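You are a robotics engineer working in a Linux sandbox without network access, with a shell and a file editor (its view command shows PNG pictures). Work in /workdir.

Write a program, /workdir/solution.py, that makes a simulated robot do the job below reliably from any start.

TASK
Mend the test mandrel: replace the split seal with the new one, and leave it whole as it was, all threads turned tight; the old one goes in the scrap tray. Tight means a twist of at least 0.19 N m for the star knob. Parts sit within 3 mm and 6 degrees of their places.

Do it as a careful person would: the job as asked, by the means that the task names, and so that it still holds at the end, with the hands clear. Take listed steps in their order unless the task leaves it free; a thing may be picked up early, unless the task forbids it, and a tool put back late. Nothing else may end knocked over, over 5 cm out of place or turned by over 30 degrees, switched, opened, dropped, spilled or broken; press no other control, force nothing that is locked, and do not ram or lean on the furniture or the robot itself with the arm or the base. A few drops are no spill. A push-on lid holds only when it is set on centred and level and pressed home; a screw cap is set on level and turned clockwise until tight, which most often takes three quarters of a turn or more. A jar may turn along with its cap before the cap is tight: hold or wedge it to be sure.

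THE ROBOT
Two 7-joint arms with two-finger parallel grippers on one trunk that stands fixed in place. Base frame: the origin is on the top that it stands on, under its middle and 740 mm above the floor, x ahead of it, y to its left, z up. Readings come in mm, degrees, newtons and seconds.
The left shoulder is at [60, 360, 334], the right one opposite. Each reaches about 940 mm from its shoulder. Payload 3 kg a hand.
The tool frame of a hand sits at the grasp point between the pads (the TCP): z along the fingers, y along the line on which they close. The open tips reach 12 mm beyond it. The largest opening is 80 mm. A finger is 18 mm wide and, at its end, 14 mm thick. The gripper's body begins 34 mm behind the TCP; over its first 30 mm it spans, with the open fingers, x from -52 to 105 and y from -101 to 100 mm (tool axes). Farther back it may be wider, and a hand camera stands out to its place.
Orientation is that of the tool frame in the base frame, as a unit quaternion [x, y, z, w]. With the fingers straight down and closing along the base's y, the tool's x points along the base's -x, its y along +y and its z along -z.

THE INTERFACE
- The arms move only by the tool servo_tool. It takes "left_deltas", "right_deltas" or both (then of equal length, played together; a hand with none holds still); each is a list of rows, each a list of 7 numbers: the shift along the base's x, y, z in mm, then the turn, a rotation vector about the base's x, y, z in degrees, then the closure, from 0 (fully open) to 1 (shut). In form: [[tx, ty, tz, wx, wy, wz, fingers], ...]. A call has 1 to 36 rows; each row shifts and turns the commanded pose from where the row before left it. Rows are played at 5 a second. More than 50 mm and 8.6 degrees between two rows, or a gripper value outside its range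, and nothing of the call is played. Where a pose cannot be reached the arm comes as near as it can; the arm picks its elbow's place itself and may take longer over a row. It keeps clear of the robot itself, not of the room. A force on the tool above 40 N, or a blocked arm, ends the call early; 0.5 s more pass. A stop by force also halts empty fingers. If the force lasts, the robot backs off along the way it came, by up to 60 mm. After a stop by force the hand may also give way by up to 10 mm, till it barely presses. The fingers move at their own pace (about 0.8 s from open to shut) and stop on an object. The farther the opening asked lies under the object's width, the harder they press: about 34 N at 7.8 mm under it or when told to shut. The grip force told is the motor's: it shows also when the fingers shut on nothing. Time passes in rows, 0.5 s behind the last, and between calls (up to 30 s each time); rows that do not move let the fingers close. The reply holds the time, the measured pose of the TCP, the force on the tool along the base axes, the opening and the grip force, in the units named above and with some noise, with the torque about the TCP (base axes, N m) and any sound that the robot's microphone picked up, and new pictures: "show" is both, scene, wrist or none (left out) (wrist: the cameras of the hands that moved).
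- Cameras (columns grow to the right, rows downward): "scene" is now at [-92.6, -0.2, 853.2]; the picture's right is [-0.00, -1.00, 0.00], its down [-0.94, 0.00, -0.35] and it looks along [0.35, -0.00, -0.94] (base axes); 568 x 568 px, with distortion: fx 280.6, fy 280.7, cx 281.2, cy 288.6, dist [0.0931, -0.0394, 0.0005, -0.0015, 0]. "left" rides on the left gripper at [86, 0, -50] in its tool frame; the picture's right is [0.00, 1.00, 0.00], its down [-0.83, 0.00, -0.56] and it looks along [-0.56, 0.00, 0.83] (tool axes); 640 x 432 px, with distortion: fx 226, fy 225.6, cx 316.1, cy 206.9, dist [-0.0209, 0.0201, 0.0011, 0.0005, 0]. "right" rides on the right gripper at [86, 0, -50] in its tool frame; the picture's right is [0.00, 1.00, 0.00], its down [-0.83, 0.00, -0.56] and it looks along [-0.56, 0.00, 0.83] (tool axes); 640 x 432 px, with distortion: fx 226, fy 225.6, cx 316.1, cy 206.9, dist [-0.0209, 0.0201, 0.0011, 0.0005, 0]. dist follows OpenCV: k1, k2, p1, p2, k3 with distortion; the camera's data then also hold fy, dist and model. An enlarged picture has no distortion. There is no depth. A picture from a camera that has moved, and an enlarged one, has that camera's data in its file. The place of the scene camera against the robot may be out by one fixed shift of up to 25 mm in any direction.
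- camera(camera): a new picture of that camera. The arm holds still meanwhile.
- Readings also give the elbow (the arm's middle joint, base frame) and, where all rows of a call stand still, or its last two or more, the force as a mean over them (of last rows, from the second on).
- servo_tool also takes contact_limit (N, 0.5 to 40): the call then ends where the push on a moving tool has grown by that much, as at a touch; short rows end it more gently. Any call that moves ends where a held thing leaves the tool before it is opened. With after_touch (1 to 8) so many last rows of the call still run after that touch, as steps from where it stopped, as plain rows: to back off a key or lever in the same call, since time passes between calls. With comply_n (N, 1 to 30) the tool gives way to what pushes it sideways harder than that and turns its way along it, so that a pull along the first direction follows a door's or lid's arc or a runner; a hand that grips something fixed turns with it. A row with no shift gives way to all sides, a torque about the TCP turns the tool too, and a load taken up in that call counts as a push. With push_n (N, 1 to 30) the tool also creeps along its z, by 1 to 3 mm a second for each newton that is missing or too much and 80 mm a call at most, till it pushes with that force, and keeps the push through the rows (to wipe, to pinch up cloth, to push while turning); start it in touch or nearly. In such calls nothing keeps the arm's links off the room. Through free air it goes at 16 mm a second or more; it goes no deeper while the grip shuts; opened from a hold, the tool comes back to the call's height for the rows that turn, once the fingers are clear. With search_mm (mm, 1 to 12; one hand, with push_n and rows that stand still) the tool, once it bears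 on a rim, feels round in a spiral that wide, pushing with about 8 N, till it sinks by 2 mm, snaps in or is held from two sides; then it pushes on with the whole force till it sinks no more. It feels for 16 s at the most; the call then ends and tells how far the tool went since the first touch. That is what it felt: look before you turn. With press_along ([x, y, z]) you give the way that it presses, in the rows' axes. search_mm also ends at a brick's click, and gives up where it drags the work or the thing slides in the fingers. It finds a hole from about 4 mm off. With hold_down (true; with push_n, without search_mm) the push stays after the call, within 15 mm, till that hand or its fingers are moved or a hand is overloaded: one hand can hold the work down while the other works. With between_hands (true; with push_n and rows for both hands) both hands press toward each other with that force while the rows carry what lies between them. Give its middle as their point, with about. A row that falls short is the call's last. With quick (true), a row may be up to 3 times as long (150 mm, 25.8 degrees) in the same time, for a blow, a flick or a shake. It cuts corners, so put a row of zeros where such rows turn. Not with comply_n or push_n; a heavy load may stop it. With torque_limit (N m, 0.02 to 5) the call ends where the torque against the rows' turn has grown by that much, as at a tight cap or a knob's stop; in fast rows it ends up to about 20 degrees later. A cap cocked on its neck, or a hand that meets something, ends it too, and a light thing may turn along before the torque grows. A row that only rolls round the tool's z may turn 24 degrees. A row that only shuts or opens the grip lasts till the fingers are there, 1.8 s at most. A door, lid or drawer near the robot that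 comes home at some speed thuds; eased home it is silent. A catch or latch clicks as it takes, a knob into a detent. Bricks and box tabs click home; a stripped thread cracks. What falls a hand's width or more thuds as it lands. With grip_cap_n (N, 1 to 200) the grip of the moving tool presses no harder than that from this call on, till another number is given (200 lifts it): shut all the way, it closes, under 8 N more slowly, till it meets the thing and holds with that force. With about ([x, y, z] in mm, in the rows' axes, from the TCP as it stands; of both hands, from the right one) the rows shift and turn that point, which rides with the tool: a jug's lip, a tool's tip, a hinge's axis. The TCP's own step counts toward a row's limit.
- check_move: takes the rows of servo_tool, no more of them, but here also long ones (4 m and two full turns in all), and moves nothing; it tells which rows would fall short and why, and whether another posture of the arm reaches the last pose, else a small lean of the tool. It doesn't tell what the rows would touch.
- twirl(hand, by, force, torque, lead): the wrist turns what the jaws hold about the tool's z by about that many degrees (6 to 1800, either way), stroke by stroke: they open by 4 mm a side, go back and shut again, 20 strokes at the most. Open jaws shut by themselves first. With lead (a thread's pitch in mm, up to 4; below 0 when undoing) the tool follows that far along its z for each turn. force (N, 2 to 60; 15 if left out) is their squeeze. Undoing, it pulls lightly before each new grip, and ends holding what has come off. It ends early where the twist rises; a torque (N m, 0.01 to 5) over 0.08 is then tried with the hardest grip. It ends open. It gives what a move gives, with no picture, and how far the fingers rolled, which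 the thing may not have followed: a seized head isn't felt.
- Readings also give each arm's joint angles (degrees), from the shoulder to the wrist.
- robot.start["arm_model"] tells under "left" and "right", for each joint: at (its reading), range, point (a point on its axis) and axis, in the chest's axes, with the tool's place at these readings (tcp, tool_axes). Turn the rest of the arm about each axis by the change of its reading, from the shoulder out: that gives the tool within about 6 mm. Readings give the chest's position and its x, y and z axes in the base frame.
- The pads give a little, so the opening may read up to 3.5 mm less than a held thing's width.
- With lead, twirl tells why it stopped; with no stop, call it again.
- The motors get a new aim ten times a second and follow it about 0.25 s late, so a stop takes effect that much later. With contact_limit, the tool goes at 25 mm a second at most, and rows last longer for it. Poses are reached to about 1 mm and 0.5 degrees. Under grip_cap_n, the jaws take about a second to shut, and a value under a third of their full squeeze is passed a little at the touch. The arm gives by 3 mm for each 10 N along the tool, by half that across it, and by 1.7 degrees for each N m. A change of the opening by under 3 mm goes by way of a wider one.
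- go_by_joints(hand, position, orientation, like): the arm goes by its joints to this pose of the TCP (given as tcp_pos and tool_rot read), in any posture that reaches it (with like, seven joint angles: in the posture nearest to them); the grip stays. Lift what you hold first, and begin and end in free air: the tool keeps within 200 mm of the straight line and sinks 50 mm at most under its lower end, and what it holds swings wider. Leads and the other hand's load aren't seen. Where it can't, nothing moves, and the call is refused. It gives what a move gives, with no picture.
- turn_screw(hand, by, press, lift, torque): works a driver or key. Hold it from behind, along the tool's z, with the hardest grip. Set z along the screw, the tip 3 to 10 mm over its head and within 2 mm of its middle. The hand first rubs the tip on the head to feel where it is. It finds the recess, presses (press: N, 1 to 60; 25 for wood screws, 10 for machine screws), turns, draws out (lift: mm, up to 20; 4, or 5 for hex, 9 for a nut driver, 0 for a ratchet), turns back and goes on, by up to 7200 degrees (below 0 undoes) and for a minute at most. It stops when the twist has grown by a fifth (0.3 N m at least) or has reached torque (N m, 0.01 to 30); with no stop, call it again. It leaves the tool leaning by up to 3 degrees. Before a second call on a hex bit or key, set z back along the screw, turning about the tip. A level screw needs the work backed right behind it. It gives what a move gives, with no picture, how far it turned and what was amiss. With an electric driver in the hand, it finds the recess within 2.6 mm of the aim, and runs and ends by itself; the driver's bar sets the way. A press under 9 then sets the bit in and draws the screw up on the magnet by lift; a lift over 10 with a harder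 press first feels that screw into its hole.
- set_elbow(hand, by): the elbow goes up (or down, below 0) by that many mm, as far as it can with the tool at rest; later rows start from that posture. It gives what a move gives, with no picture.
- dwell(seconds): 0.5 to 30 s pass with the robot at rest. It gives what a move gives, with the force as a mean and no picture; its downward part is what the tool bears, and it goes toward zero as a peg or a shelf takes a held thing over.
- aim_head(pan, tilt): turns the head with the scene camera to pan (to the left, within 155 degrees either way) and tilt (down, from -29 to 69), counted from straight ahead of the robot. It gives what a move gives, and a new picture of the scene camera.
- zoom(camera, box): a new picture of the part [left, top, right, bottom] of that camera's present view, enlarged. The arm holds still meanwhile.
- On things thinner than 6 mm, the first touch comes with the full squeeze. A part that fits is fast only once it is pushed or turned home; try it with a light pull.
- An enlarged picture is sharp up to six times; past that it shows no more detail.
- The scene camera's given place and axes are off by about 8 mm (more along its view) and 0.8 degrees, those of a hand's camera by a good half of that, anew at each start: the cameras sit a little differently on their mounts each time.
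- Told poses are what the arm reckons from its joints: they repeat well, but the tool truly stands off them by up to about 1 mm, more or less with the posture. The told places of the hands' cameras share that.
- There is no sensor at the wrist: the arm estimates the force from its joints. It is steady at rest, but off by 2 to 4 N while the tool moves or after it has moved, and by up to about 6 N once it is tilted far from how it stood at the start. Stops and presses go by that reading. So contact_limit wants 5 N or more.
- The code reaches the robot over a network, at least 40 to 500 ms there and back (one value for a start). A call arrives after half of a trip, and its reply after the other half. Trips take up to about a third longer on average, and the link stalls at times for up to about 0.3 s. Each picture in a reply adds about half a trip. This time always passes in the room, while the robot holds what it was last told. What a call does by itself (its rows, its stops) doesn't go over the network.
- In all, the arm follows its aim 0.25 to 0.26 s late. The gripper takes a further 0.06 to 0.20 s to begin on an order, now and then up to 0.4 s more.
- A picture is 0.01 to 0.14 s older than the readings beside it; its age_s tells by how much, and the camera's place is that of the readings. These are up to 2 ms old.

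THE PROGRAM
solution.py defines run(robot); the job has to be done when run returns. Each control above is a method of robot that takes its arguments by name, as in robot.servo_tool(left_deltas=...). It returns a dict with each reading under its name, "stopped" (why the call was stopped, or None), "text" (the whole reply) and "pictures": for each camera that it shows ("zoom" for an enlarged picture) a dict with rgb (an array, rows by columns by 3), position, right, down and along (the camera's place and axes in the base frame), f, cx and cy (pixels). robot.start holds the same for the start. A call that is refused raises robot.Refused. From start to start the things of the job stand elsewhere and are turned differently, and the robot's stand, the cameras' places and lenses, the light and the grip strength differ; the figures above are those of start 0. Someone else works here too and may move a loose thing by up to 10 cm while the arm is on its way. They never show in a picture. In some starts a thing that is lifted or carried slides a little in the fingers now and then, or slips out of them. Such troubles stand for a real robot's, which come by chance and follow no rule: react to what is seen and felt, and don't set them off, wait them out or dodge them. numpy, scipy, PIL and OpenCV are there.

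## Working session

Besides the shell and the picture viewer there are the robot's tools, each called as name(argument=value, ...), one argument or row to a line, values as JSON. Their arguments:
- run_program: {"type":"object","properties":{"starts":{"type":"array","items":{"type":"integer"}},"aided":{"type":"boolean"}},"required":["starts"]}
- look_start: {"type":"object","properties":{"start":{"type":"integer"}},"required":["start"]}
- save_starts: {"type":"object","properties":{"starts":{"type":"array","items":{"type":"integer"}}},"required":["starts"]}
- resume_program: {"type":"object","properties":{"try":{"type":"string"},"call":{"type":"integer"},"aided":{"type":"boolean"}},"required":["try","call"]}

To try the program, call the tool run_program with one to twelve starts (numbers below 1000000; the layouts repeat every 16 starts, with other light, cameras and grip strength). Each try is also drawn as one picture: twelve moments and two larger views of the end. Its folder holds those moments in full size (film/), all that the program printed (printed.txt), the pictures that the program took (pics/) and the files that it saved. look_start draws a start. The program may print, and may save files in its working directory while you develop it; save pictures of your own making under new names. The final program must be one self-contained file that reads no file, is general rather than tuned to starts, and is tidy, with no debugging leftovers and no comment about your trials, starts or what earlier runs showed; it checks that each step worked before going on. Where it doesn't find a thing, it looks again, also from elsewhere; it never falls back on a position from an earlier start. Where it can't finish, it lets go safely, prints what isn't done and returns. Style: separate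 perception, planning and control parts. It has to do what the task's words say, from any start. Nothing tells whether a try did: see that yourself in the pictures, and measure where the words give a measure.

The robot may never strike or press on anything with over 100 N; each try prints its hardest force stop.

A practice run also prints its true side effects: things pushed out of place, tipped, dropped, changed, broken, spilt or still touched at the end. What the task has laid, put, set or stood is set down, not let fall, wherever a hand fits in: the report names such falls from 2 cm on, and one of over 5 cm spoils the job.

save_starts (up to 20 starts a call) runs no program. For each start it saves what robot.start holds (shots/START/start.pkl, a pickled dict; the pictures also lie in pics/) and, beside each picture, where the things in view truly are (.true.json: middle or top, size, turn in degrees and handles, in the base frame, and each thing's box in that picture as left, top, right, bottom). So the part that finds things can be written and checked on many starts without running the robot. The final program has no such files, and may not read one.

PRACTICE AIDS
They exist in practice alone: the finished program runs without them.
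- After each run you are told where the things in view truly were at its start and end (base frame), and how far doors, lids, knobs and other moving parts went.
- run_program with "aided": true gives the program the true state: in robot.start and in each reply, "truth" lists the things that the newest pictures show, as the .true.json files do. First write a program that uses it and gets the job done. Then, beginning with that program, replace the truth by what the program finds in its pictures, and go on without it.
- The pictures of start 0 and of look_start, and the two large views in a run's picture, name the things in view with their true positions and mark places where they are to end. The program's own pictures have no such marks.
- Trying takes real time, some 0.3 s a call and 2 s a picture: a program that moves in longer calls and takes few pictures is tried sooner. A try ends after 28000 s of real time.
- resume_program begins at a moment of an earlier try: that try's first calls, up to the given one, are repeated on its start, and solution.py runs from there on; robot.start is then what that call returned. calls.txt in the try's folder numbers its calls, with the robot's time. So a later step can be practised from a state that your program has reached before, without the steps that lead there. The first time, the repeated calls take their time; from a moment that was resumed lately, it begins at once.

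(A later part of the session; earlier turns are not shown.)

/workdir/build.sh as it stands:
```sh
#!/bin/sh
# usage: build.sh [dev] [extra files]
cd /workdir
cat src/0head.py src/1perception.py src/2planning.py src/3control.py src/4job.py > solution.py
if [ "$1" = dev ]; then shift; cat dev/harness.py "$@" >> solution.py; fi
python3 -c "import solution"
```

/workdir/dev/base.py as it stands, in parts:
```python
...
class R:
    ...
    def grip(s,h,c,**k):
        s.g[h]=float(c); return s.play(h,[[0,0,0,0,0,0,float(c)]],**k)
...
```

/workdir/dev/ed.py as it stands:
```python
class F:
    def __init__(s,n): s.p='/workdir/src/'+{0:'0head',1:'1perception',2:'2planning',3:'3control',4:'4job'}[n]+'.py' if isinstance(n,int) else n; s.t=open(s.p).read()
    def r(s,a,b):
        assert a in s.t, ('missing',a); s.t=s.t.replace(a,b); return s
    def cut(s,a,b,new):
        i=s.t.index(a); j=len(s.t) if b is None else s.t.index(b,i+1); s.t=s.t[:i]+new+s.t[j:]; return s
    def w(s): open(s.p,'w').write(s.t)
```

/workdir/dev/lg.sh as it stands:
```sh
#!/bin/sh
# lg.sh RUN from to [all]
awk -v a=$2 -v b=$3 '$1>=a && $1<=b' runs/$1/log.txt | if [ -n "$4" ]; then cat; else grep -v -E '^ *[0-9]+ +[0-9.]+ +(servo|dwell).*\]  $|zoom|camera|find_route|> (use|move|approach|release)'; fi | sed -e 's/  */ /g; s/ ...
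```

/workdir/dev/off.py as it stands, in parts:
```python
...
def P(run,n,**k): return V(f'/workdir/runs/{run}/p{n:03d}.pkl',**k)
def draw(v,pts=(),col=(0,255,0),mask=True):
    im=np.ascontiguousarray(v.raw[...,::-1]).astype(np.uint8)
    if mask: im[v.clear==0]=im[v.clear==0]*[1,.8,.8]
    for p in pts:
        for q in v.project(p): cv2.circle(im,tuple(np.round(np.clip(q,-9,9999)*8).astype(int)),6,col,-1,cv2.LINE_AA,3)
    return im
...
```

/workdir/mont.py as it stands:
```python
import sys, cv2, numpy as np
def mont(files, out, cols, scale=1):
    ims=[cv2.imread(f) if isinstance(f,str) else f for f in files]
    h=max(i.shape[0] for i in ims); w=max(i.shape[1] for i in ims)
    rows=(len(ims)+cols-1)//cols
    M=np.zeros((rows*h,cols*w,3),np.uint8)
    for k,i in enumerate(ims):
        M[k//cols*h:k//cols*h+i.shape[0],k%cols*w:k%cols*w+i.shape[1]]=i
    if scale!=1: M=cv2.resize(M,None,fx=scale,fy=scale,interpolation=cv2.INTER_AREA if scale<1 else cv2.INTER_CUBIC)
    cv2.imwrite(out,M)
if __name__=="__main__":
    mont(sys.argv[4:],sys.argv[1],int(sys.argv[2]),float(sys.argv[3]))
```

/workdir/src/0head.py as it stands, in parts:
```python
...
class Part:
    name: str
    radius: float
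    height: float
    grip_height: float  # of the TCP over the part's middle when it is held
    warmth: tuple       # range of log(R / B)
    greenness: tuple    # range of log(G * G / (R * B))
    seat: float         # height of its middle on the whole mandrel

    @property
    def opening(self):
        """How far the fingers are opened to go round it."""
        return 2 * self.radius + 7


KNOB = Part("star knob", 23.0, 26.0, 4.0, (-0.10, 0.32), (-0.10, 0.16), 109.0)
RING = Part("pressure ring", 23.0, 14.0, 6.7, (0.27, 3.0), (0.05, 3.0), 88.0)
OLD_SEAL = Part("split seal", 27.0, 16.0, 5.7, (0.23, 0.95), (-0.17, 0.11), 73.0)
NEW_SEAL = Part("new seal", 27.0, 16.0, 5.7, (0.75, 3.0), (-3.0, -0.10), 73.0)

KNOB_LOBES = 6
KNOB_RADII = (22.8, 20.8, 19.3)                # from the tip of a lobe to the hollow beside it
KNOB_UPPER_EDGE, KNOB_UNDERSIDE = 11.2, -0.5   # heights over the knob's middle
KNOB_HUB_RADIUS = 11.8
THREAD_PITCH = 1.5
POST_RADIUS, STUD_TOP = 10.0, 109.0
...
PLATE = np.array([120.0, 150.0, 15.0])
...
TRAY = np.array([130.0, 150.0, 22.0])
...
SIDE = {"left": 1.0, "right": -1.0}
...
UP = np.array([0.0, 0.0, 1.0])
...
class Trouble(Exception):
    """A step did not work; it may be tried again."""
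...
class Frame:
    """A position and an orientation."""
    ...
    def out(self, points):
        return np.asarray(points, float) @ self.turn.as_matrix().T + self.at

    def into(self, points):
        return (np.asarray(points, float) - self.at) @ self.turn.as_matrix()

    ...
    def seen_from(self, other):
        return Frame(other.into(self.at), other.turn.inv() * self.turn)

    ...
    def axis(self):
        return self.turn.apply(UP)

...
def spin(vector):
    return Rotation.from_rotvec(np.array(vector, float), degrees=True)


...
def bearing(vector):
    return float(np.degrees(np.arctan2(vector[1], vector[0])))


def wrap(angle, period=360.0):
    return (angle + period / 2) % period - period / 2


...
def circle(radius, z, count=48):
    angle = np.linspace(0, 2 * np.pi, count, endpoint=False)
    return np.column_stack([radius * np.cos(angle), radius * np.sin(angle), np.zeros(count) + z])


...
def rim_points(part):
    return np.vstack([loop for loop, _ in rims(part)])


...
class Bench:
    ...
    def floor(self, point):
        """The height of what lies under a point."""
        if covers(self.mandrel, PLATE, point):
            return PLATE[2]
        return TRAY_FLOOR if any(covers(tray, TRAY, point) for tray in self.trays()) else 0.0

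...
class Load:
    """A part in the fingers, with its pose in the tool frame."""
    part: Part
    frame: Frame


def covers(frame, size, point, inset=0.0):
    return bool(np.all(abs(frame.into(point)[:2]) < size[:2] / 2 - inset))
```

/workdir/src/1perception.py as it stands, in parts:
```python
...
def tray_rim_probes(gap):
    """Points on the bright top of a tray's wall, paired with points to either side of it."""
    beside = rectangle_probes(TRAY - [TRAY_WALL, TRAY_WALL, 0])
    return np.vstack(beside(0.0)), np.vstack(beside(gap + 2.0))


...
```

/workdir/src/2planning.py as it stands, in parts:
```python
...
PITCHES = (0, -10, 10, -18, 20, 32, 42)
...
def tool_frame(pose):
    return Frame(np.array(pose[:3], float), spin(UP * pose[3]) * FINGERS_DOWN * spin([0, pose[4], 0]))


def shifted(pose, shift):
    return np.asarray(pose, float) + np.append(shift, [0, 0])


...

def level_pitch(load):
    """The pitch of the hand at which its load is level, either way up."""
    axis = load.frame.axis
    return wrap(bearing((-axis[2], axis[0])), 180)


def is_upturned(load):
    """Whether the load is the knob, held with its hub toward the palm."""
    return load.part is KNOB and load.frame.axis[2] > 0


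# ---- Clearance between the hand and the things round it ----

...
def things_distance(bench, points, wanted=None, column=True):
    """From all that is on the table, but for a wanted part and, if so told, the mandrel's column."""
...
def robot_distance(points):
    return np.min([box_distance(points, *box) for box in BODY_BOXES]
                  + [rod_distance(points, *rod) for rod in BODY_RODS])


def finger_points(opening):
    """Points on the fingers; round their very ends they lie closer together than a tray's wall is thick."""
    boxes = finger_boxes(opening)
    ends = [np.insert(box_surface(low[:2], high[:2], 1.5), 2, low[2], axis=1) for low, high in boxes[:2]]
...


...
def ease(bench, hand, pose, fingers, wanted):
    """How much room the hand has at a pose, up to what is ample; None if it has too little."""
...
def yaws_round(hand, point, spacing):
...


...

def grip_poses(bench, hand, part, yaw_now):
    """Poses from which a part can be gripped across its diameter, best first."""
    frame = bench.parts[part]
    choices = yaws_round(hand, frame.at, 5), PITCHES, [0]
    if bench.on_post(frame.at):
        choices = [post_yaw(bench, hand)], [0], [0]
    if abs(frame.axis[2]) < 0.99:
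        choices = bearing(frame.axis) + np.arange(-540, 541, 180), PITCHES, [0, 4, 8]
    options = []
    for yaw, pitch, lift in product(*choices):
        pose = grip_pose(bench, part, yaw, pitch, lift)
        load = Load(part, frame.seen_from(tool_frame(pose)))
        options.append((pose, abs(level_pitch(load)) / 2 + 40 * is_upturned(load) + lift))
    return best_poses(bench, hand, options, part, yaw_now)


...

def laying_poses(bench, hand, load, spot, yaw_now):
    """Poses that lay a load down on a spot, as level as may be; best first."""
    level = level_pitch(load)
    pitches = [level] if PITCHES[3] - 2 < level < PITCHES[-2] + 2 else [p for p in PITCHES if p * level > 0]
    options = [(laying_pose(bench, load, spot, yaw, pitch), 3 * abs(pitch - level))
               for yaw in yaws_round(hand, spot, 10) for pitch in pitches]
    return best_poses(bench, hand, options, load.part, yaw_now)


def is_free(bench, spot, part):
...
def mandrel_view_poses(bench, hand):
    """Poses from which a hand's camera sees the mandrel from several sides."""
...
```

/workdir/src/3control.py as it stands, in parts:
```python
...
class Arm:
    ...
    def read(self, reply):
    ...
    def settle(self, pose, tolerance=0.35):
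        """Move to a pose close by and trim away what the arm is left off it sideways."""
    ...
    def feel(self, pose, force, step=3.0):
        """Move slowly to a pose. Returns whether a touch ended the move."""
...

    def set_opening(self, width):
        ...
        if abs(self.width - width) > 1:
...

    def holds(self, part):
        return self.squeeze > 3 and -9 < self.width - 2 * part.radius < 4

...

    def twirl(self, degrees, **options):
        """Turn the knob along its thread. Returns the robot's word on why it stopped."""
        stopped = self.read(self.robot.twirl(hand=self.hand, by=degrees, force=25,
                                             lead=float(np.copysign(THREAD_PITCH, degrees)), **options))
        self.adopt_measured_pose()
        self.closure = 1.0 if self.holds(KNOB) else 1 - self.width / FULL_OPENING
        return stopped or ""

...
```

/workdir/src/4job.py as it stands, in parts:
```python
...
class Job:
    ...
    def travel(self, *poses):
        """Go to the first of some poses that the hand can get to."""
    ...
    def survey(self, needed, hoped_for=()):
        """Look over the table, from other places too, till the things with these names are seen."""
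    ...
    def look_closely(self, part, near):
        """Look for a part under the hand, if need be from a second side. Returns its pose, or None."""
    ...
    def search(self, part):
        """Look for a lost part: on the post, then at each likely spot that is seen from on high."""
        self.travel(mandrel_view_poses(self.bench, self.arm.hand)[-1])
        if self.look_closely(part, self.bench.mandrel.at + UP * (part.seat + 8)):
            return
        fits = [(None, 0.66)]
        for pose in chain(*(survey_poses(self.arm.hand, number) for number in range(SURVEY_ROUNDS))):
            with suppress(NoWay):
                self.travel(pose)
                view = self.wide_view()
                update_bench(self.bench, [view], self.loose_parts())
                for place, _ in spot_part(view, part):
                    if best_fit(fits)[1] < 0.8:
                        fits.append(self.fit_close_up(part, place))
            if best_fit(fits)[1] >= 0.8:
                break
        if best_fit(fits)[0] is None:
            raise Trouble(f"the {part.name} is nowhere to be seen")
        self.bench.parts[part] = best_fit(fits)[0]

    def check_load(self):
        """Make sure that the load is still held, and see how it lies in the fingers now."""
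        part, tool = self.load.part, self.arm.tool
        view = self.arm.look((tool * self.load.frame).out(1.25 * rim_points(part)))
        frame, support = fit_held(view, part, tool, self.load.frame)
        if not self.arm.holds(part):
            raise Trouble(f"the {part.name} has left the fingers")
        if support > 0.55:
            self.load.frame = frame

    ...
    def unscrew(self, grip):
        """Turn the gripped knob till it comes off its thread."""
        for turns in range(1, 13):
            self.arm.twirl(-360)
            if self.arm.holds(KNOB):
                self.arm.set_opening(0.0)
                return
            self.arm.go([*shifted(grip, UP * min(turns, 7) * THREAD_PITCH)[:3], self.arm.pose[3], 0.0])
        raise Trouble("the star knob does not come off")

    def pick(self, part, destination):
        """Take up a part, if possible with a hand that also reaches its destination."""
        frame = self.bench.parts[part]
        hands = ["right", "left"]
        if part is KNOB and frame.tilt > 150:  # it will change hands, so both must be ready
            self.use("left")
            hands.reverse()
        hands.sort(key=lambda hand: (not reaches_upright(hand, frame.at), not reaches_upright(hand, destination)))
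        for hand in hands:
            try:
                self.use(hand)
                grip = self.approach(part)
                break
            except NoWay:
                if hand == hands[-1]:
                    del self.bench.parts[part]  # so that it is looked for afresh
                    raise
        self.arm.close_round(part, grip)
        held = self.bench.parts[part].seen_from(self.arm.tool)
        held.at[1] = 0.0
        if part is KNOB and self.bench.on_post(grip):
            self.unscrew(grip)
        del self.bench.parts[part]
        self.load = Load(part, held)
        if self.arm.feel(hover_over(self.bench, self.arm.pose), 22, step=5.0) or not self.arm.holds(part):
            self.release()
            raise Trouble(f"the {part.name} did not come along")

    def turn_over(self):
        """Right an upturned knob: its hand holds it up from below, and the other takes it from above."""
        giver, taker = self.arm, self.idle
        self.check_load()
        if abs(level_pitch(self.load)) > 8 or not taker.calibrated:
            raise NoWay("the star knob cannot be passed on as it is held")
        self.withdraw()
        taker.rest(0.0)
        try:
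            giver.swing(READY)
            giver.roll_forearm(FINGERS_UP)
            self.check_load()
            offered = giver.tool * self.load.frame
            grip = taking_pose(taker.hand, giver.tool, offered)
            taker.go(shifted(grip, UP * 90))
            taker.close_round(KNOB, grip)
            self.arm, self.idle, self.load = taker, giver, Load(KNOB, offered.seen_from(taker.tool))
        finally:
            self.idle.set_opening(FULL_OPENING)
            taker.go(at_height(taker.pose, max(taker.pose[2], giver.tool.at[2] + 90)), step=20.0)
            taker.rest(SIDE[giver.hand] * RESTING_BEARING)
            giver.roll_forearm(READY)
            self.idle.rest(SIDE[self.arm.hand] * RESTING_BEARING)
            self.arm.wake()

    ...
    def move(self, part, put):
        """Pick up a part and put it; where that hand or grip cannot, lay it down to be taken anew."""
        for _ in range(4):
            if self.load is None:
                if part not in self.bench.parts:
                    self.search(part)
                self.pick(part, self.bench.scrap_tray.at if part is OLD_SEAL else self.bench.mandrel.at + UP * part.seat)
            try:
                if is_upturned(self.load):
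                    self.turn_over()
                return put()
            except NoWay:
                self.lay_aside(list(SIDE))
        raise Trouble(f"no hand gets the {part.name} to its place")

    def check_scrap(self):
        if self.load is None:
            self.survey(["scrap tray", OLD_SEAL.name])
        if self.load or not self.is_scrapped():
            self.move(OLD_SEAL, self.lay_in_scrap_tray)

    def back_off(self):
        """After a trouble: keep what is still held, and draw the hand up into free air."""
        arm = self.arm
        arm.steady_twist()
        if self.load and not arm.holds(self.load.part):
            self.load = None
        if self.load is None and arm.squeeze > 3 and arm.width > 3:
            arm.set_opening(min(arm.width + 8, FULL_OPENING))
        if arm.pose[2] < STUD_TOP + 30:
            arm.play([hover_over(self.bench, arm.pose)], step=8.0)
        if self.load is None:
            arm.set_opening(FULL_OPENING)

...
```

View /workdir/pics/m.png

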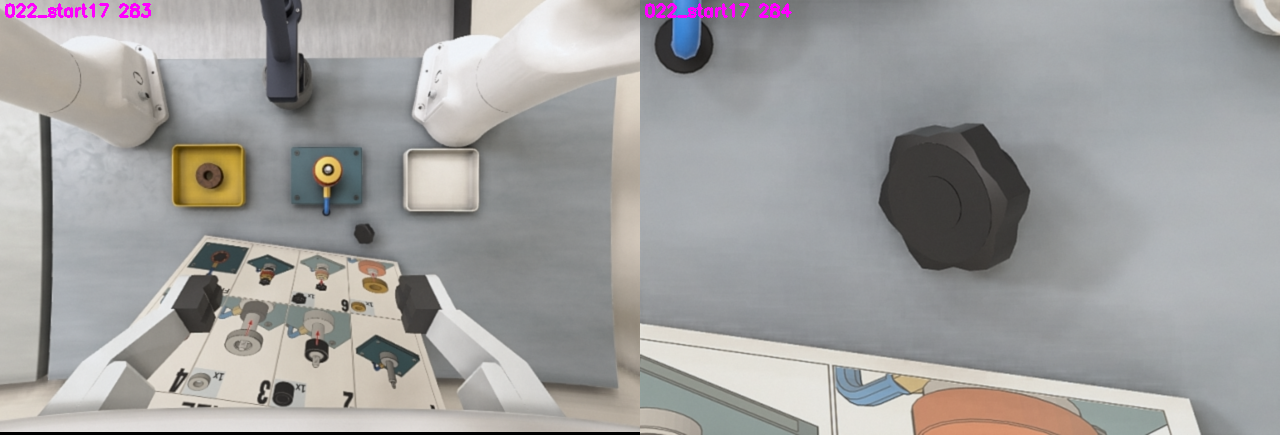

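```bash
cd /workdir; cp -r src src_v2; cat > /tmp/e.py <<'E'
exec(open('dev/ed.py').read())
F(0).r('''    part: Part
    frame: Frame

''','''    part: Part
    frame: Frame

    @property
    def level_pitch(self):
        """The pitch of the hand at which it is most nearly level, either way up."""
        return wrap(bearing((-self.frame.axis[2], self.frame.axis[0])), 180)

    @property
    def askew(self):
        """Whether it leans toward one of the fingers, so that no pitch makes it level."""
        return abs(self.frame.axis[1]) > 0.2

    @property
    def upturned(self):
        """Whether it is the knob, held with its hub toward the palm."""
        return self.part is KNOB and self.frame.axis[2] > 0

''').w()
f=F(2).cut('def level_pitch(load):','# ---- Clearance','')
f.r('level_pitch(load)','load.level_pitch').r('is_upturned(load)','load.upturned')
f.r('''    """Poses from which a part can be gripped across its diameter, best first."""''','''    """Poses from which a part can be gripped, best first; a leaning part may have to be taken askew."""''')
f.r("np.arange(-540, 541, 180), PITCHES, [0, 4, 8]","np.arange(-540, 541, 18), PITCHES, [0, 4, 8]")
f.r('''        load = Load(part, frame.seen_from(tool_frame(pose)))
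        options.append((pose, abs(load.level_pitch) / 2 + 40 * load.upturned + lift))
''','''        load = gripped(part, frame, tool_frame(pose))
        options.append((pose, abs(load.level_pitch) / 2 + 40 * load.upturned + 100 * load.askew + lift))
''')
f.r('''def grip_poses(''','''def gripped(part, frame, tool):
    """How a part will lie in a hand once the fingers have shut on it."""
    held = frame.seen_from(tool)
    across = held.out(rim_points(part))[:, 1]
    return Load(part, Frame(held.at - [0, (across.min() + across.max()) / 2, 0], held.turn))


def grip_poses(''')
f.r('''               for yaw in yaws_round(hand, spot, 10) for pitch in pitches]
    return''','''               for yaw in yaws_round(hand, spot, 10) for pitch in pitches]
    if load.askew:
        options = [option for option in options if leaves_square_grip(bench, hand, load, option[0])]
    return''')
f.r('''def laying_poses(''','''def leaves_square_grip(bench, hand, load, pose):
    """Whether a load that is left leaning at a pose can be gripped across its diameter."""
    yaws = bearing((tool_frame(pose) * load.frame).axis) + np.arange(-360, 361, 180)
    fingers = finger_points(load.part.opening)
    return any((ease(bench, hand, np.append(pose[:3], [yaw, 0]), fingers, load.part) or 0) > 22 for yaw in yaws)


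def laying_poses(''')
f.w()
f=F(3)
f.cut('    def holds(self, part):','    def twirl','''    @property
    def holding(self):
        return self.squeeze > 3 and self.width > 8

    def close_round(self, load, grip):
        """From over a part, go down round it and shut the fingers on it."""
        part = load.part
        self.set_opening(part.opening)
        self.settle(shifted(grip, UP * 24), tolerance=0.7)
        if self.feel(grip, 8) and self.tool.at[2] > grip[2] + 3.5:
            raise Trouble(f"the fingers met something on their way round the {part.name}")
        self.set_opening(0.0)
        if not self.holding or not (load.askew or -9 < self.width - 2 * part.radius < 4):
            raise Trouble(f"the fingers shut to {self.width:.0f} mm, not on the {part.name}")

''').r("self.holds(KNOB)","self.holding").w()
f=F(4)
f.r("self.arm.holds(part)","self.arm.holding").r("self.arm.holds(KNOB)","self.arm.holding").r("arm.holds(part)","arm.holding").r("arm.holds(KNOB)","arm.holding").r("arm.holds(self.load.part)","arm.holding")
f.r("level_pitch(self.load)","self.load.level_pitch").r("is_upturned(self.load)","self.load.upturned")
f.r('''        self.arm.close_round(part, grip)
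        held = self.bench.parts[part].seen_from(self.arm.tool)
        held.at[1] = 0.0
''','''        self.arm.close_round(gripped(part, self.bench.parts[part], tool_frame(grip)), grip)
        load = gripped(part, self.bench.parts[part], self.arm.tool)
''').r("self.load = Load(part, held)","self.load = load")
f.r("if abs(self.load.level_pitch) > 8 or not","if abs(self.load.level_pitch) > 8 or self.load.askew or not")
f.r("taker.close_round(KNOB, grip)","taker.close_round(gripped(KNOB, offered, tool_frame(grip)), grip)").r("Load(KNOB, offered.seen_from(taker.tool))","gripped(KNOB, offered, taker.tool)")
f.r("if abs(self.load.level_pitch) > 24:","if abs(self.load.level_pitch) > 24 or self.load.askew:")
f.r("        if support > 0.55:\n","        if support > 0.55 and not self.load.askew:\n")
f.r('''        """Look for a lost part: on the post, then at each likely spot that is seen from on high."""
        self.travel(mandrel_view_poses(self.bench, self.arm.hand)[-1])
        if self.look_closely(part, self.bench.mandrel.at + UP * (part.seat + 8)):
            return
        fits''','''        """Look for a lost part: on the post, then all over the table."""
        self.travel(mandrel_view_poses(self.bench, self.arm.hand)[-1])
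        if not self.look_closely(part, self.bench.mandrel.at + UP * (part.seat + 8)):
            self.look_round_for(part)

    def look_round_for(self, part):
        """From on high, take an enlarged look at each spot where a part seems to lie."""
        fits''')
f.r('''            self.survey(["scrap tray", OLD_SEAL.name])
''','''            self.look_round_for(OLD_SEAL)
''')
f.w()
E
python3 /tmp/e.py; grep -n "holds(" src/*; ./build.sh dev
cat > dev/cov.py <<'E'
exec(open('dev/off.py').read())
from multiprocessing import Pool
run,n=sys.argv[1],int(sys.argv[2]); mode=sys.argv[3]
b=P(run,n).bench
def one(k):
    rng=np.random.default_rng(k)
    part=KNOB if mode!='seal' else NEW_SEAL
    while True:
        p=np.array([rng.uniform(20,420),b.mandrel.at[1]+rng.uniform(-300,300),0]); 
        turn=spin(UP*rng.uniform(0,360))*spin([47 if mode=='lean' else 0,0,0])
        p[2]=b.floor(p)-turn.apply(rim_points(part))[:,2].min()
        f=Frame(p,turn); b.parts.pop(part,None)
        pts=f.out(rim_points(part))+UP*0.01
        if things_distance(b,pts)>0 and robot_distance(pts)>0: break
    b.parts[part]=f; best=0
    for h in SIDE:
        g=grip_poses(b,h,part,0)
        if g: best=max(best,1 if gripped(part,f,tool_frame(g[0])).askew else 2)
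        if best==2: break
    return p,best
t=time.time()
with Pool(8) as p: R=p.map(one,range(int(sys.argv[4])))
print(np.bincount([r[1] for r in R]),time.time()-t)
im=np.full((560,900,3),255,np.uint8); q=lambda p:(int(450-p[1]),int(p[0]+60))
for fr,size in ((b.mandrel,PLATE),(b.scrap_tray,TRAY),(b.seal_tray,TRAY)):
    if fr: cv2.polylines(im,[np.array([q(fr.out(size*[x,y,0])) for x,y in ((-.5,-.5),(.5,-.5),(.5,.5),(-.5,.5))])],True,(0,0,0))
cv2.line(im,q(b.leaflet.out([0,-210,0])),q(b.leaflet.out([0,210,0])),(0,0,0),2)
for p,k in R: cv2.circle(im,q(p),4,[(0,0,255),(0,200,255),(0,160,0)][k],-1)
cv2.imwrite(f'pics/cov_{mode}.png',im)
E
nproc; OMP_NUM_THREADS=1 python3 dev/cov.py 022_start17 284 lean 200
```

```text
2
[  2  55 143] 138.7756986618042
```

run_program(
  starts=[24,11,29,22,9,15,17,2],
  aided=true,
)

```text
start 24: the program ran to its end; ended at 634 s after 236 calls; force stops 0; side effects: none; picture: runs/023_start24/film.png
truly, at the start (base frame, mm): distance sleeve middle [195.0, -20.0, 45.0], turned -90.0 degrees; backing ring middle [195.0, -20.0, 60.0], turned -90.0 degrees; seal middle [177.0, 173.0, 12.0], turned 152.0 degrees; pressure ring middle [195.0, -20.0, 88.0], turned -90.0 degrees; star knob middle [195.0, -20.0, 109.0], turned -90.0 degrees; split seal middle [195.0, -20.0, 73.0], turned -90.0 degrees; scrap top [195.0, -270.0, 4.0], turned -90.0 degrees; mandrel leaflet middle [465.0, 21.0, 133.0], turned -86.0 degrees
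truly, at the end (base frame, mm): distance sleeve middle [195.0, -20.0, 45.0], turned -90.0 degrees; backing ring middle [195.0, -20.0, 60.0], turned -90.0 degrees; seal middle [176.0, 173.0, 12.0], turned 152.0 degrees; pressure ring middle [319.0, -59.0, 7.0], turned 166.0 degrees; star knob middle [302.0, 43.0, 13.0], turned 137.0 degrees; split seal middle [199.0, -268.0, 12.0], turned -102.0 degrees; scrap top [195.0, -270.0, 4.0], turned -90.0 degrees; mandrel leaflet middle [465.0, 21.0, 133.0], turned -86.0 degrees
Trouble: the fingers met something on their way round the new seal.
Trouble: the fingers met something on their way round the new seal.
Trouble: the fingers met something on their way round the new seal.
Trouble: the fingers met something on their way round the new seal.
Trouble: the fingers met something on their way round the new seal.
Trouble: the fingers met something on their way round the new seal.
Not done: fit the new seal; refit the pressure ring; screw the star knob on tight; see that the split seal still lies in the scrap tray.
calls 236 t 633.8 real 669

start 11: the program ran to its end; ended at 1039 s after 504 calls; force stops 0; side effects: none; picture: runs/023_start11/film.png
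truly, at the start (base frame, mm): seal middle [81.0, 184.0, 12.0], turned -112.0 degrees; pressure ring middle [195.0, -20.0, 88.0], turned -90.0 degrees; star knob middle [195.0, -20.0, 109.0], turned -90.0 degrees; split seal middle [195.0, -20.0, 73.0], turned -90.0 degrees; scrap top [195.0, -270.0, 4.0], turned -90.0 degrees; mandrel leaflet middle [453.0, -133.0, 133.0], turned -101.0 degrees
truly, at the end (base frame, mm): distance sleeve middle [195.0, -20.0, 45.0], turned -90.0 degrees; backing ring middle [195.0, -20.0, 60.0], turned -90.0 degrees; seal middle [195.0, -20.0, 73.0], turned -47.0 degrees; pressure ring middle [195.0, -20.0, 88.0], turned -167.0 degrees; star knob middle [111.0, -15.0, 20.0], turned 33.0 degrees; split seal middle [194.0, -274.0, 12.0], turned -113.0 degrees; scrap top [195.0, -271.0, 4.0], turned -90.0 degrees; mandrel leaflet middle [453.0, -133.0, 133.0], turned -101.0 degrees
Trouble: the right arm was stopped: stopped in row 23 (right hand): the held thing left the tool; the commanded pose is now the measured one.
Trouble: the star knob does not get tight.
Trouble: the star knob is not where it was.
Trouble: the right hand finds no way to its goal.
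Trouble: the right hand finds no way to its goal.
Trouble: the right hand finds no way to its goal.
Trouble: the right hand finds no way to its goal.
Not done: screw the star knob on tight; see that the split seal still lies in the scrap tray.
calls 504 t 1038.8 real 1158

start 29: the program ran to its end; ended at 748 s after 214 calls; force stops 0; side effects: none; picture: runs/023_start29/film.png
truly, at the start (base frame, mm): distance sleeve middle [195.0, 80.0, 45.0], turned -90.0 degrees; backing ring middle [195.0, 80.0, 60.0], turned -90.0 degrees; seal middle [213.0, 327.0, 12.0], turned -115.0 degrees; pressure ring middle [195.0, 80.0, 88.0], turned -90.0 degrees; star knob middle [195.0, 80.0, 109.0], turned -90.0 degrees; split seal middle [195.0, 80.0, 73.0], turned -90.0 degrees; mandrel leaflet middle [483.0, 173.0, 133.0], turned -89.0 degrees; seal tray middle [252.0, 336.0, 11.0], turned -105.0 degrees
truly, at the end (base frame, mm): distance sleeve middle [195.0, 80.0, 45.0], turned -90.0 degrees; backing ring middle [195.0, 80.0, 60.0], turned -90.0 degrees; seal middle [195.0, 80.0, 73.0], turned -160.0 degrees; pressure ring middle [195.0, 80.0, 88.0], turned -95.0 degrees; star knob middle [195.0, 80.0, 109.0], turned 30.0 degrees; split seal middle [197.0, -169.0, 12.0], turned -86.0 degrees; scrap top [195.0, -170.0, 4.0], turned -90.0 degrees; scrap tray middle [195.0, -170.0, 11.0], turned -90.0 degrees; mandrel leaflet middle [483.0, 173.0, 133.0], turned -89.0 degrees
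The mandrel is mended.
calls 214 t 746.1 real 824

start 22: the program ran to its end; ended at 647 s after 189 calls; force stops 0; side effects: none; picture: runs/023_start22/film.png
truly, at the start (base frame, mm): distance sleeve middle [195.0, 180.0, 45.0], turned -90.0 degrees; backing ring middle [195.0, 180.0, 60.0], turned -90.0 degrees; seal middle [49.0, 157.0, 8.0], turned -52.0 degrees; pressure ring middle [195.0, 180.0, 88.0], turned -90.0 degrees; star knob middle [195.0, 180.0, 109.0], turned -90.0 degrees; split seal middle [195.0, 180.0, 73.0], turned -90.0 degrees; scrap top [195.0, -70.0, 4.0], turned -90.0 degrees; mandrel leaflet middle [412.0, 282.0, 133.0], turned -83.0 degrees; seal tray middle [205.0, 420.0, 11.0], turned -90.0 degrees; scrap tray middle [195.0, -70.0, 11.0], turned -90.0 degrees
truly, at the end (base frame, mm): distance sleeve middle [195.0, 180.0, 45.0], turned -90.0 degrees; backing ring middle [195.0, 180.0, 60.0], turned -90.0 degrees; seal middle [195.0, 180.0, 73.0], turned -63.0 degrees; pressure ring middle [195.0, 180.0, 88.0], turned -97.0 degrees; star knob middle [195.0, 180.0, 109.0], turned 58.0 degrees; split seal middle [195.0, -70.0, 12.0], turned -86.0 degrees; scrap top [195.0, -70.0, 4.0], turned -90.0 degrees; scrap tray middle [195.0, -70.0, 11.0], turned -90.0 degrees
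The mandrel is mended.
calls 189 t 645.8 real 743

start 9: the program ran to its end; ended at 677 s after 211 calls; force stops 0; side effects: none; picture: runs/023_start9/film.png
truly, at the start (base frame, mm): distance sleeve middle [195.0, 80.0, 45.0], turned -90.0 degrees; backing ring middle [195.0, 80.0, 60.0], turned -90.0 degrees; seal middle [304.0, 133.0, 8.0], turned 94.0 degrees; pressure ring middle [195.0, 80.0, 88.0], turned -90.0 degrees; star knob middle [195.0, 80.0, 109.0], turned -90.0 degrees; split seal middle [195.0, 80.0, 73.0], turned -90.0 degrees; scrap top [195.0, -170.0, 4.0], turned -90.0 degrees; mandrel leaflet middle [466.0, 185.0, 133.0], turned -93.0 degrees
truly, at the end (base frame, mm): distance sleeve middle [195.0, 80.0, 45.0], turned -90.0 degrees; backing ring middle [195.0, 80.0, 60.0], turned -90.0 degrees; seal middle [195.0, 80.0, 73.0], turned -142.0 degrees; pressure ring middle [195.0, 80.0, 88.0], turned -90.0 degrees; star knob middle [195.0, 80.0, 109.0], turned 64.0 degrees; split seal middle [194.0, -170.0, 12.0], turned -87.0 degrees; scrap top [195.0, -170.0, 4.0], turned -90.0 degrees; scrap tray middle [195.0, -170.0, 11.0], turned -90.0 degrees; mandrel leaflet middle [466.0, 185.0, 133.0], turned -93.0 degrees
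The mandrel is mended.
calls 211 t 676.1 real 785

start 15: the program ran to its end; ended at 752 s after 219 calls; force stops 0; side effects: none; picture: runs/023_start15/film.png
truly, at the start (base frame, mm): distance sleeve middle [195.0, 80.0, 45.0], turned -90.0 degrees; backing ring middle [195.0, 80.0, 60.0], turned -90.0 degrees; seal middle [98.0, 189.0, 8.0], turned 22.0 degrees; pressure ring middle [195.0, 80.0, 88.0], turned -90.0 degrees; star knob middle [195.0, 80.0, 109.0], turned -90.0 degrees; split seal middle [195.0, 80.0, 73.0], turned -90.0 degrees; scrap top [195.0, -170.0, 4.0], turned -90.0 degrees; mandrel leaflet middle [462.0, 86.0, 133.0], turned -93.0 degrees; scrap tray middle [195.0, -170.0, 11.0], turned -90.0 degrees
truly, at the end (base frame, mm): distance sleeve middle [195.0, 80.0, 45.0], turned -90.0 degrees; backing ring middle [195.0, 80.0, 60.0], turned -90.0 degrees; seal middle [195.0, 80.0, 73.0], turned 53.0 degrees; pressure ring middle [195.0, 80.0, 88.0], turned -70.0 degrees; star knob middle [195.0, 80.0, 109.0], turned 85.0 degrees; split seal middle [193.0, -172.0, 12.0], turned -97.0 degrees; scrap top [195.0, -170.0, 4.0], turned -90.0 degrees; mandrel leaflet middle [462.0, 86.0, 133.0], turned -93.0 degrees; scrap tray middle [195.0, -170.0, 11.0], turned -90.0 degrees
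The mandrel is mended.
calls 219 t 750.6 real 855

start 17: the program ran to its end; ended at 568 s after 214 calls; force stops 0; side effects: none; picture: runs/023_start17/film.png
truly, at the start (base frame, mm): distance sleeve middle [195.0, 80.0, 45.0], turned -90.0 degrees; backing ring middle [195.0, 80.0, 60.0], turned -90.0 degrees; seal middle [63.0, 134.0, 8.0], turned -10.0 degrees; pressure ring middle [195.0, 80.0, 88.0], turned -90.0 degrees; star knob middle [195.0, 80.0, 109.0], turned -90.0 degrees; split seal middle [195.0, 80.0, 73.0], turned -90.0 degrees; mandrel leaflet middle [447.0, 11.0, 133.0], turned -98.0 degrees; seal tray middle [205.0, 320.0, 11.0], turned -90.0 degrees
truly, at the end (base frame, mm): distance sleeve middle [195.0, 80.0, 45.0], turned -90.0 degrees; backing ring middle [195.0, 80.0, 60.0], turned -90.0 degrees; seal middle [63.0, 134.0, 8.0], turned -10.0 degrees; pressure ring middle [285.0, 40.0, 7.0], turned -109.0 degrees; star knob middle [310.0, 127.0, 13.0], turned -45.0 degrees; split seal middle [195.0, 80.0, 73.0], turned -90.0 degrees; scrap top [195.0, -170.0, 4.0], turned -90.0 degrees; mandrel leaflet middle [447.0, 11.0, 133.0], turned -98.0 degrees
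Trouble: the right arm was stopped: stopped in row 14 (right hand): the held thing left the tool; the commanded pose is now the measured one.
Trouble: the left hand finds no way to its goal.
Trouble: the left hand finds no way to its goal.
Trouble: the left hand finds no way to its goal.
Trouble: the left hand finds no way to its goal.
Trouble: the left hand finds no way to its goal.
Not done: take off the pressure ring; lay the split seal in the scrap tray; fit the new seal; refit the pressure ring; screw the star knob on tight; see that the split seal still lies in the scrap tray.
calls 214 t 567.9 real 599

start 2: the program ran to its end; ended at 706 s after 207 calls; force stops 0; side effects: none; picture: runs/023_start2/film.png
truly, at the start (base frame, mm): distance sleeve middle [195.0, 80.0, 45.0], turned -90.0 degrees; backing ring middle [195.0, 80.0, 60.0], turned -90.0 degrees; seal middle [334.0, 93.0, 8.0], turned -49.0 degrees; pressure ring middle [195.0, 80.0, 88.0], turned -90.0 degrees; star knob middle [195.0, 80.0, 109.0], turned -90.0 degrees; split seal middle [195.0, 80.0, 73.0], turned -90.0 degrees; scrap top [195.0, -170.0, 4.0], turned -90.0 degrees; mandrel leaflet middle [502.0, 197.0, 133.0], turned -94.0 degrees
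truly, at the end (base frame, mm): distance sleeve middle [195.0, 80.0, 45.0], turned -90.0 degrees; backing ring middle [195.0, 80.0, 60.0], turned -90.0 degrees; seal middle [195.0, 80.0, 73.0], turned 99.0 degrees; pressure ring middle [195.0, 80.0, 88.0], turned -90.0 degrees; star knob middle [195.0, 80.0, 108.0], turned -108.0 degrees; split seal middle [198.0, -169.0, 12.0], turned -87.0 degrees; scrap top [195.0, -170.0, 4.0], turned -90.0 degrees; scrap tray middle [195.0, -170.0, 11.0], turned -90.0 degrees
The mandrel is mended.
calls 207 t 705.1 real 805
```

```bash
cd /workdir; n=$(grep "pick (new seal" runs/023_start24/log.txt | head -1 | awk '{print $1}'); W=220 dev/lg.sh 023_start24 $n $((n+16)) all; echo; grep -n "left the tool" runs/023_start17/log.txt | cut -c1-200
```

```text
 114 421.3 zoom {'camera': 'left', 'box': [213, 140, 415, 344]}
 114 421.3 = fit_lying (split seal) (<[198.9 -268.1 12. ] tilt 0.1 head -18>, 1.00) TRUE [199.0, -268.0, 12.0] tilt 0
 114 421.3 > move (new seal, method)
 114 421.3 > pick (new seal, [194.8 -20. 73. ])
 114 421.3 > use (right)
 114 421.3 > withdraw ()
 116 427.7 servo l 23 [299.7 58.9 398.2] [-0.2 34. 0.1] F [1. -1.7 0.5] Tz 0.14 w 79.9 0.1 q [75 -18 -31 125 15 94 44] 
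 117 429.8 go_by l 0 {'like': [55.0, 0.0, 0.0, 90.0, 0.0, 90.0, 0.0]} [378.4 -94.5 525.7] [-54.9 0.1 0.1] F [1.5 1.8 -0.3] Tz 0.02 w 79.9 0.0 q [58 0 -3 90 0 90 0] 
 118 433.8 servo l 15 [503.9 359.4 616.2] [-0.2 0.2 -0.1] F [1. -0.3 0.4] Tz -0.01 w 79.9 0.1 q [30 -16 -24 92 -7 103 6] 
 119 436.1 go_by l 0 {'like': [70.0, 0.0, -70.0, 58.0, 0.0, 122.0, 0.0]} [513.2 359.8 716.5] [-0.2 0.1 -0.1] F [1.1 -0.4 -0.6] Tz 0.11 w 79.9 0.0 q [58 0 -58 58 1 122 0] 
 120 438.9 go_by r 0 {'like': [55.0, 0.0, 0.0, 90.0, 0.0, 90.0, 0.0]} [377.7 94.6 525.9] [54.8 0.1 -0.1] F [0.8 -1.5 3.2] Tz -0.07 w 79.9 0.1 q [79 0 -24 90 0 90 0] 
 121 442.2 servo r 12 [300.3 -60.3 398.6] [0. 33.7 0.1] F [1.9 -1.3 -0.2] Tz -0.12 w 79.9 0.1 q [71 -18 -28 125 15 94 44] 
 121 442.2 > approach (new seal)
 122 442.2 = find_route (([174.6 174.2 17.8 -12.1 0. ], [174.6 174.2 17.8 87.9 0. ], [174.6 174.2 18.9 -12.1 10. ], [174.6 174.2 17.8 147.9 0. ], [174.6 174.2 17.8 167.9 0. ], [174.6 174.2 17.8 67.9 0. ], [174.6 174.2 18
 123 447.1 servo r 12 [175.3 173.7 143.6] [-11.9 -0. -0.3] F [1.9 -2.3 3.2] Tz 0.01 w 79.9 0.1 q [87 16 -10 128 5 36 86] 
 124 447.1 camera {'camera': 'right'}
 124 447.1 = find_leaflet () <[368.7 17.1 0. ] tilt 0.0 head 4> 
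 124 447.1 = find_tray (True) None 
 124 447.1 = find_tray (False) <[191.2 214.4 0. ] tilt 0.0 head 28> 
 124 447.1 = find_part (new seal) <[177. 173.1 12. ] tilt 0.0 head 22> TRUE [177.0, 173.0, 12.0] tilt 0
 124 447.1 = find_part (star knob) <[303.1 43.1 13. ] tilt 0.0 head 16> TRUE [302.0, 43.0, 13.0] tilt 0
 124 447.1 = find_part (pressure ring) None TRUE [319.0, -59.0, 7.0] tilt 0
 124 447.1 = find_part (split seal) None TRUE [199.0, -268.0, 12.0] tilt 0
 125 447.1 = find_route (([177. 173.1 17.7 -7.4 0. ], [177. 173.1 17.7 72.6 0. ], [177. 173.1 17.7 162.6 0. ], [177. 173.1 17.7 252.6 0. ], [177. 173.1 20.4 242.6 32. ], [177. 173.1 20.4 62.6 42. ])) ([177. 173.1 17.7 -7
 126 451.5 servo r 2 [177.6 171.9 143.4] [-7.1 -0.1 0.1] F [2.6 -1.5 3.7] Tz -0.07 w 79.9 0.1 q [87 16 -9 128 4 35 82] 
 127 451.5 camera {'camera': 'right'}
 127 451.5 = find_leaflet () <[368.7 17.1 0. ] tilt 0.0 head 4> 
 127 451.5 = find_tray (True) None 
 127 451.5 = find_tray (False) <[191.2 214.8 0. ] tilt 0.0 head 28> 
 127 451.5 = find_part (new seal) <[176.7 173.3 12. ] tilt 0.0 head -18> TRUE [177.0, 173.0, 12.0] tilt 0
 127 451.5 = find_part (star knob) <[302.7 43.6 13. ] tilt 0.0 head 18> TRUE [302.0, 43.0, 13.0] tilt 0
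 127 451.5 = find_part (pressure ring) <[320.3 -55.9 7. ] tilt 0.0 head -36> TRUE [319.0, -59.0, 7.0] tilt 0
 127 451.5 = find_part (split seal) None TRUE [199.0, -268.0, 12.0] tilt 0
 128 454.6 servo r 3 [177.6 172.9 58.7] [-7.2 -0.1 0.1] F [3. -2. 1.2] Tz -0.04 w 79.9 0.0 q [85 28 -6 127 7 25 80] 
 129 454.6 zoom {'camera': 'right', 'box': [224, 148, 394, 329]}
 129 454.6 = fit_lying (new seal) (<[176.4 173.2 12. ] tilt 0.0 head 28>, 0.89) TRUE [177.0, 173.0, 12.0] tilt 0
 129 454.6 = approach (new seal) [176.4 173.2 17.7 -7.4 0. ] TRUE [177.0, 173.0, 12.0] tilt 0
 130 456.9 servo r 1 [177.9 172.1 58.8] [-7.2 -0.1 0.2] F [2.8 -2.3 0.7] Tz -0.06 w 60.7 0.1 q [85 27 -6 127 7 25 80] 

95:  67  296.6     servo r 18  [263.6  20.8 145.4] [43.   0.3  0.2] F [ 1.8 -0.4  0.5] Tz 0.1 w 0.0 28.0 q [ 20   1  42 150  -1  29  19] stopped in row 14 (right hand): the held thing left the tool; t
96:  67  296.6 ! lay_down the right arm was stopped: stopped in row 14 (right hand): the held thing left the tool; the commanded pose is now the measured one
97:  67  296.6 ! move the right arm was stopped: stopped in row 14 (right hand): the held thing left the tool; the commanded pose is now the measured one
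```

```bash
cd /workdir; W=220 dev/lg.sh 023_start24 130 137 all; cat > /tmp/a.py <<'E'
exec(open('dev/off.py').read())
ims=[]
for n in (127,129):
    v=P('023_start24',n); b=v.bench
    g=np.array([176.4,173.2,17.7,-7.4,0])
    fp=tool_frame(g).out(finger_points(61)); 
    print(things_distance(b,fp,NEW_SEAL), b.seal_tray.into(g[:3]), b.seal_tray.at,b.seal_tray.heading)
    low=fp[(fp[:,2]>21)&(fp[:,2]<31)]; low[:,2]=22
    ims.append(cv2.resize(draw(v,[b.seal_tray.out(tray_rim_probes(0)[0]),low]),None,fx=1,fy=1))
mont(ims,'pics/m.png',2,1.2)
E
python3 /tmp/a.py
```

```text
 130 456.9 servo r 1 [177.9 172.1 58.8] [-7.2 -0.1 0.2] F [2.8 -2.3 0.7] Tz -0.06 w 60.7 0.1 q [85 27 -6 127 7 25 80] 
 131 458.2 servo r 2 [177.2 173.1 41.3] [-7.2 -0.1 0.2] F [1. -0.2 3.6] Tz 0.04 w 60.7 0.0 q [84 30 -6 127 7 24 80] 
 132 459.3 servo r 1 [176.5 171.9 41. ] [-7.2 -0.1 0.2] F [1.1 0.2 3.1] Tz 0.03 w 60.7 0.1 q [84 30 -6 127 7 23 80] 
 133 460.3 servo r 1 [176.5 173.5 41. ] [-7.2 -0.1 0.1] F [1.6 -0.2 2.3] Tz 0.1 w 60.7 0.1 q [84 30 -6 127 7 24 80] 
 134 462.1 servo r 8 {'cl': 8} [177. 174.2 34.6] [-7.2 -0.1 0.1] F [1.4 0.4 4.7] Tz 0.06 w 60.7 0.0 q [84 31 -6 126 7 23 80] stopped in row 5 (right hand): TOUCH
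 134 462.1 ! pick the fingers met something on their way round the new seal
 134 462.1 ! move the fingers met something on their way round the new seal
 134 462.1 > back_off ()
 135 463.5 dwell r 0 {'seconds': 0.5} [176.1 173.4 34.5] [-7.2 -0.1 0.1] F [1.4 0.2 3.6] Tz 0.0 w 60.7 0.2 q [84 31 -6 126 7 23 80] 
 136 465.6 servo r 6 [176.5 173.5 76.2] [-7.2 -0.1 0.1] F [0.5 -0.8 0.4] Tz -0.02 w 60.7 0.0 q [85 25 -7 128 6 27 81] 
 137 466.9 servo r 1 [176.5 173.5 76.3] [-7.2 -0.1 0.2] F [0.8 0.3 0.4] Tz -0.04 w 79.9 0.1 q [85 25 -7 128 6 27 81] 
 137 466.9 > move (new seal, method)
 137 466.9 > pick (new seal, [194.8 -20. 73. ])
 137 466.9 > use (right)
 137 466.9 > approach (new seal)
0.24495378744254026 [-32.56 -29.26  17.7 ] [191.2 214.4   0. ] 28.3
0.05531850382368475 [-32.75 -29.61  17.7 ] [191.2 214.8   0. ] 28.3
```

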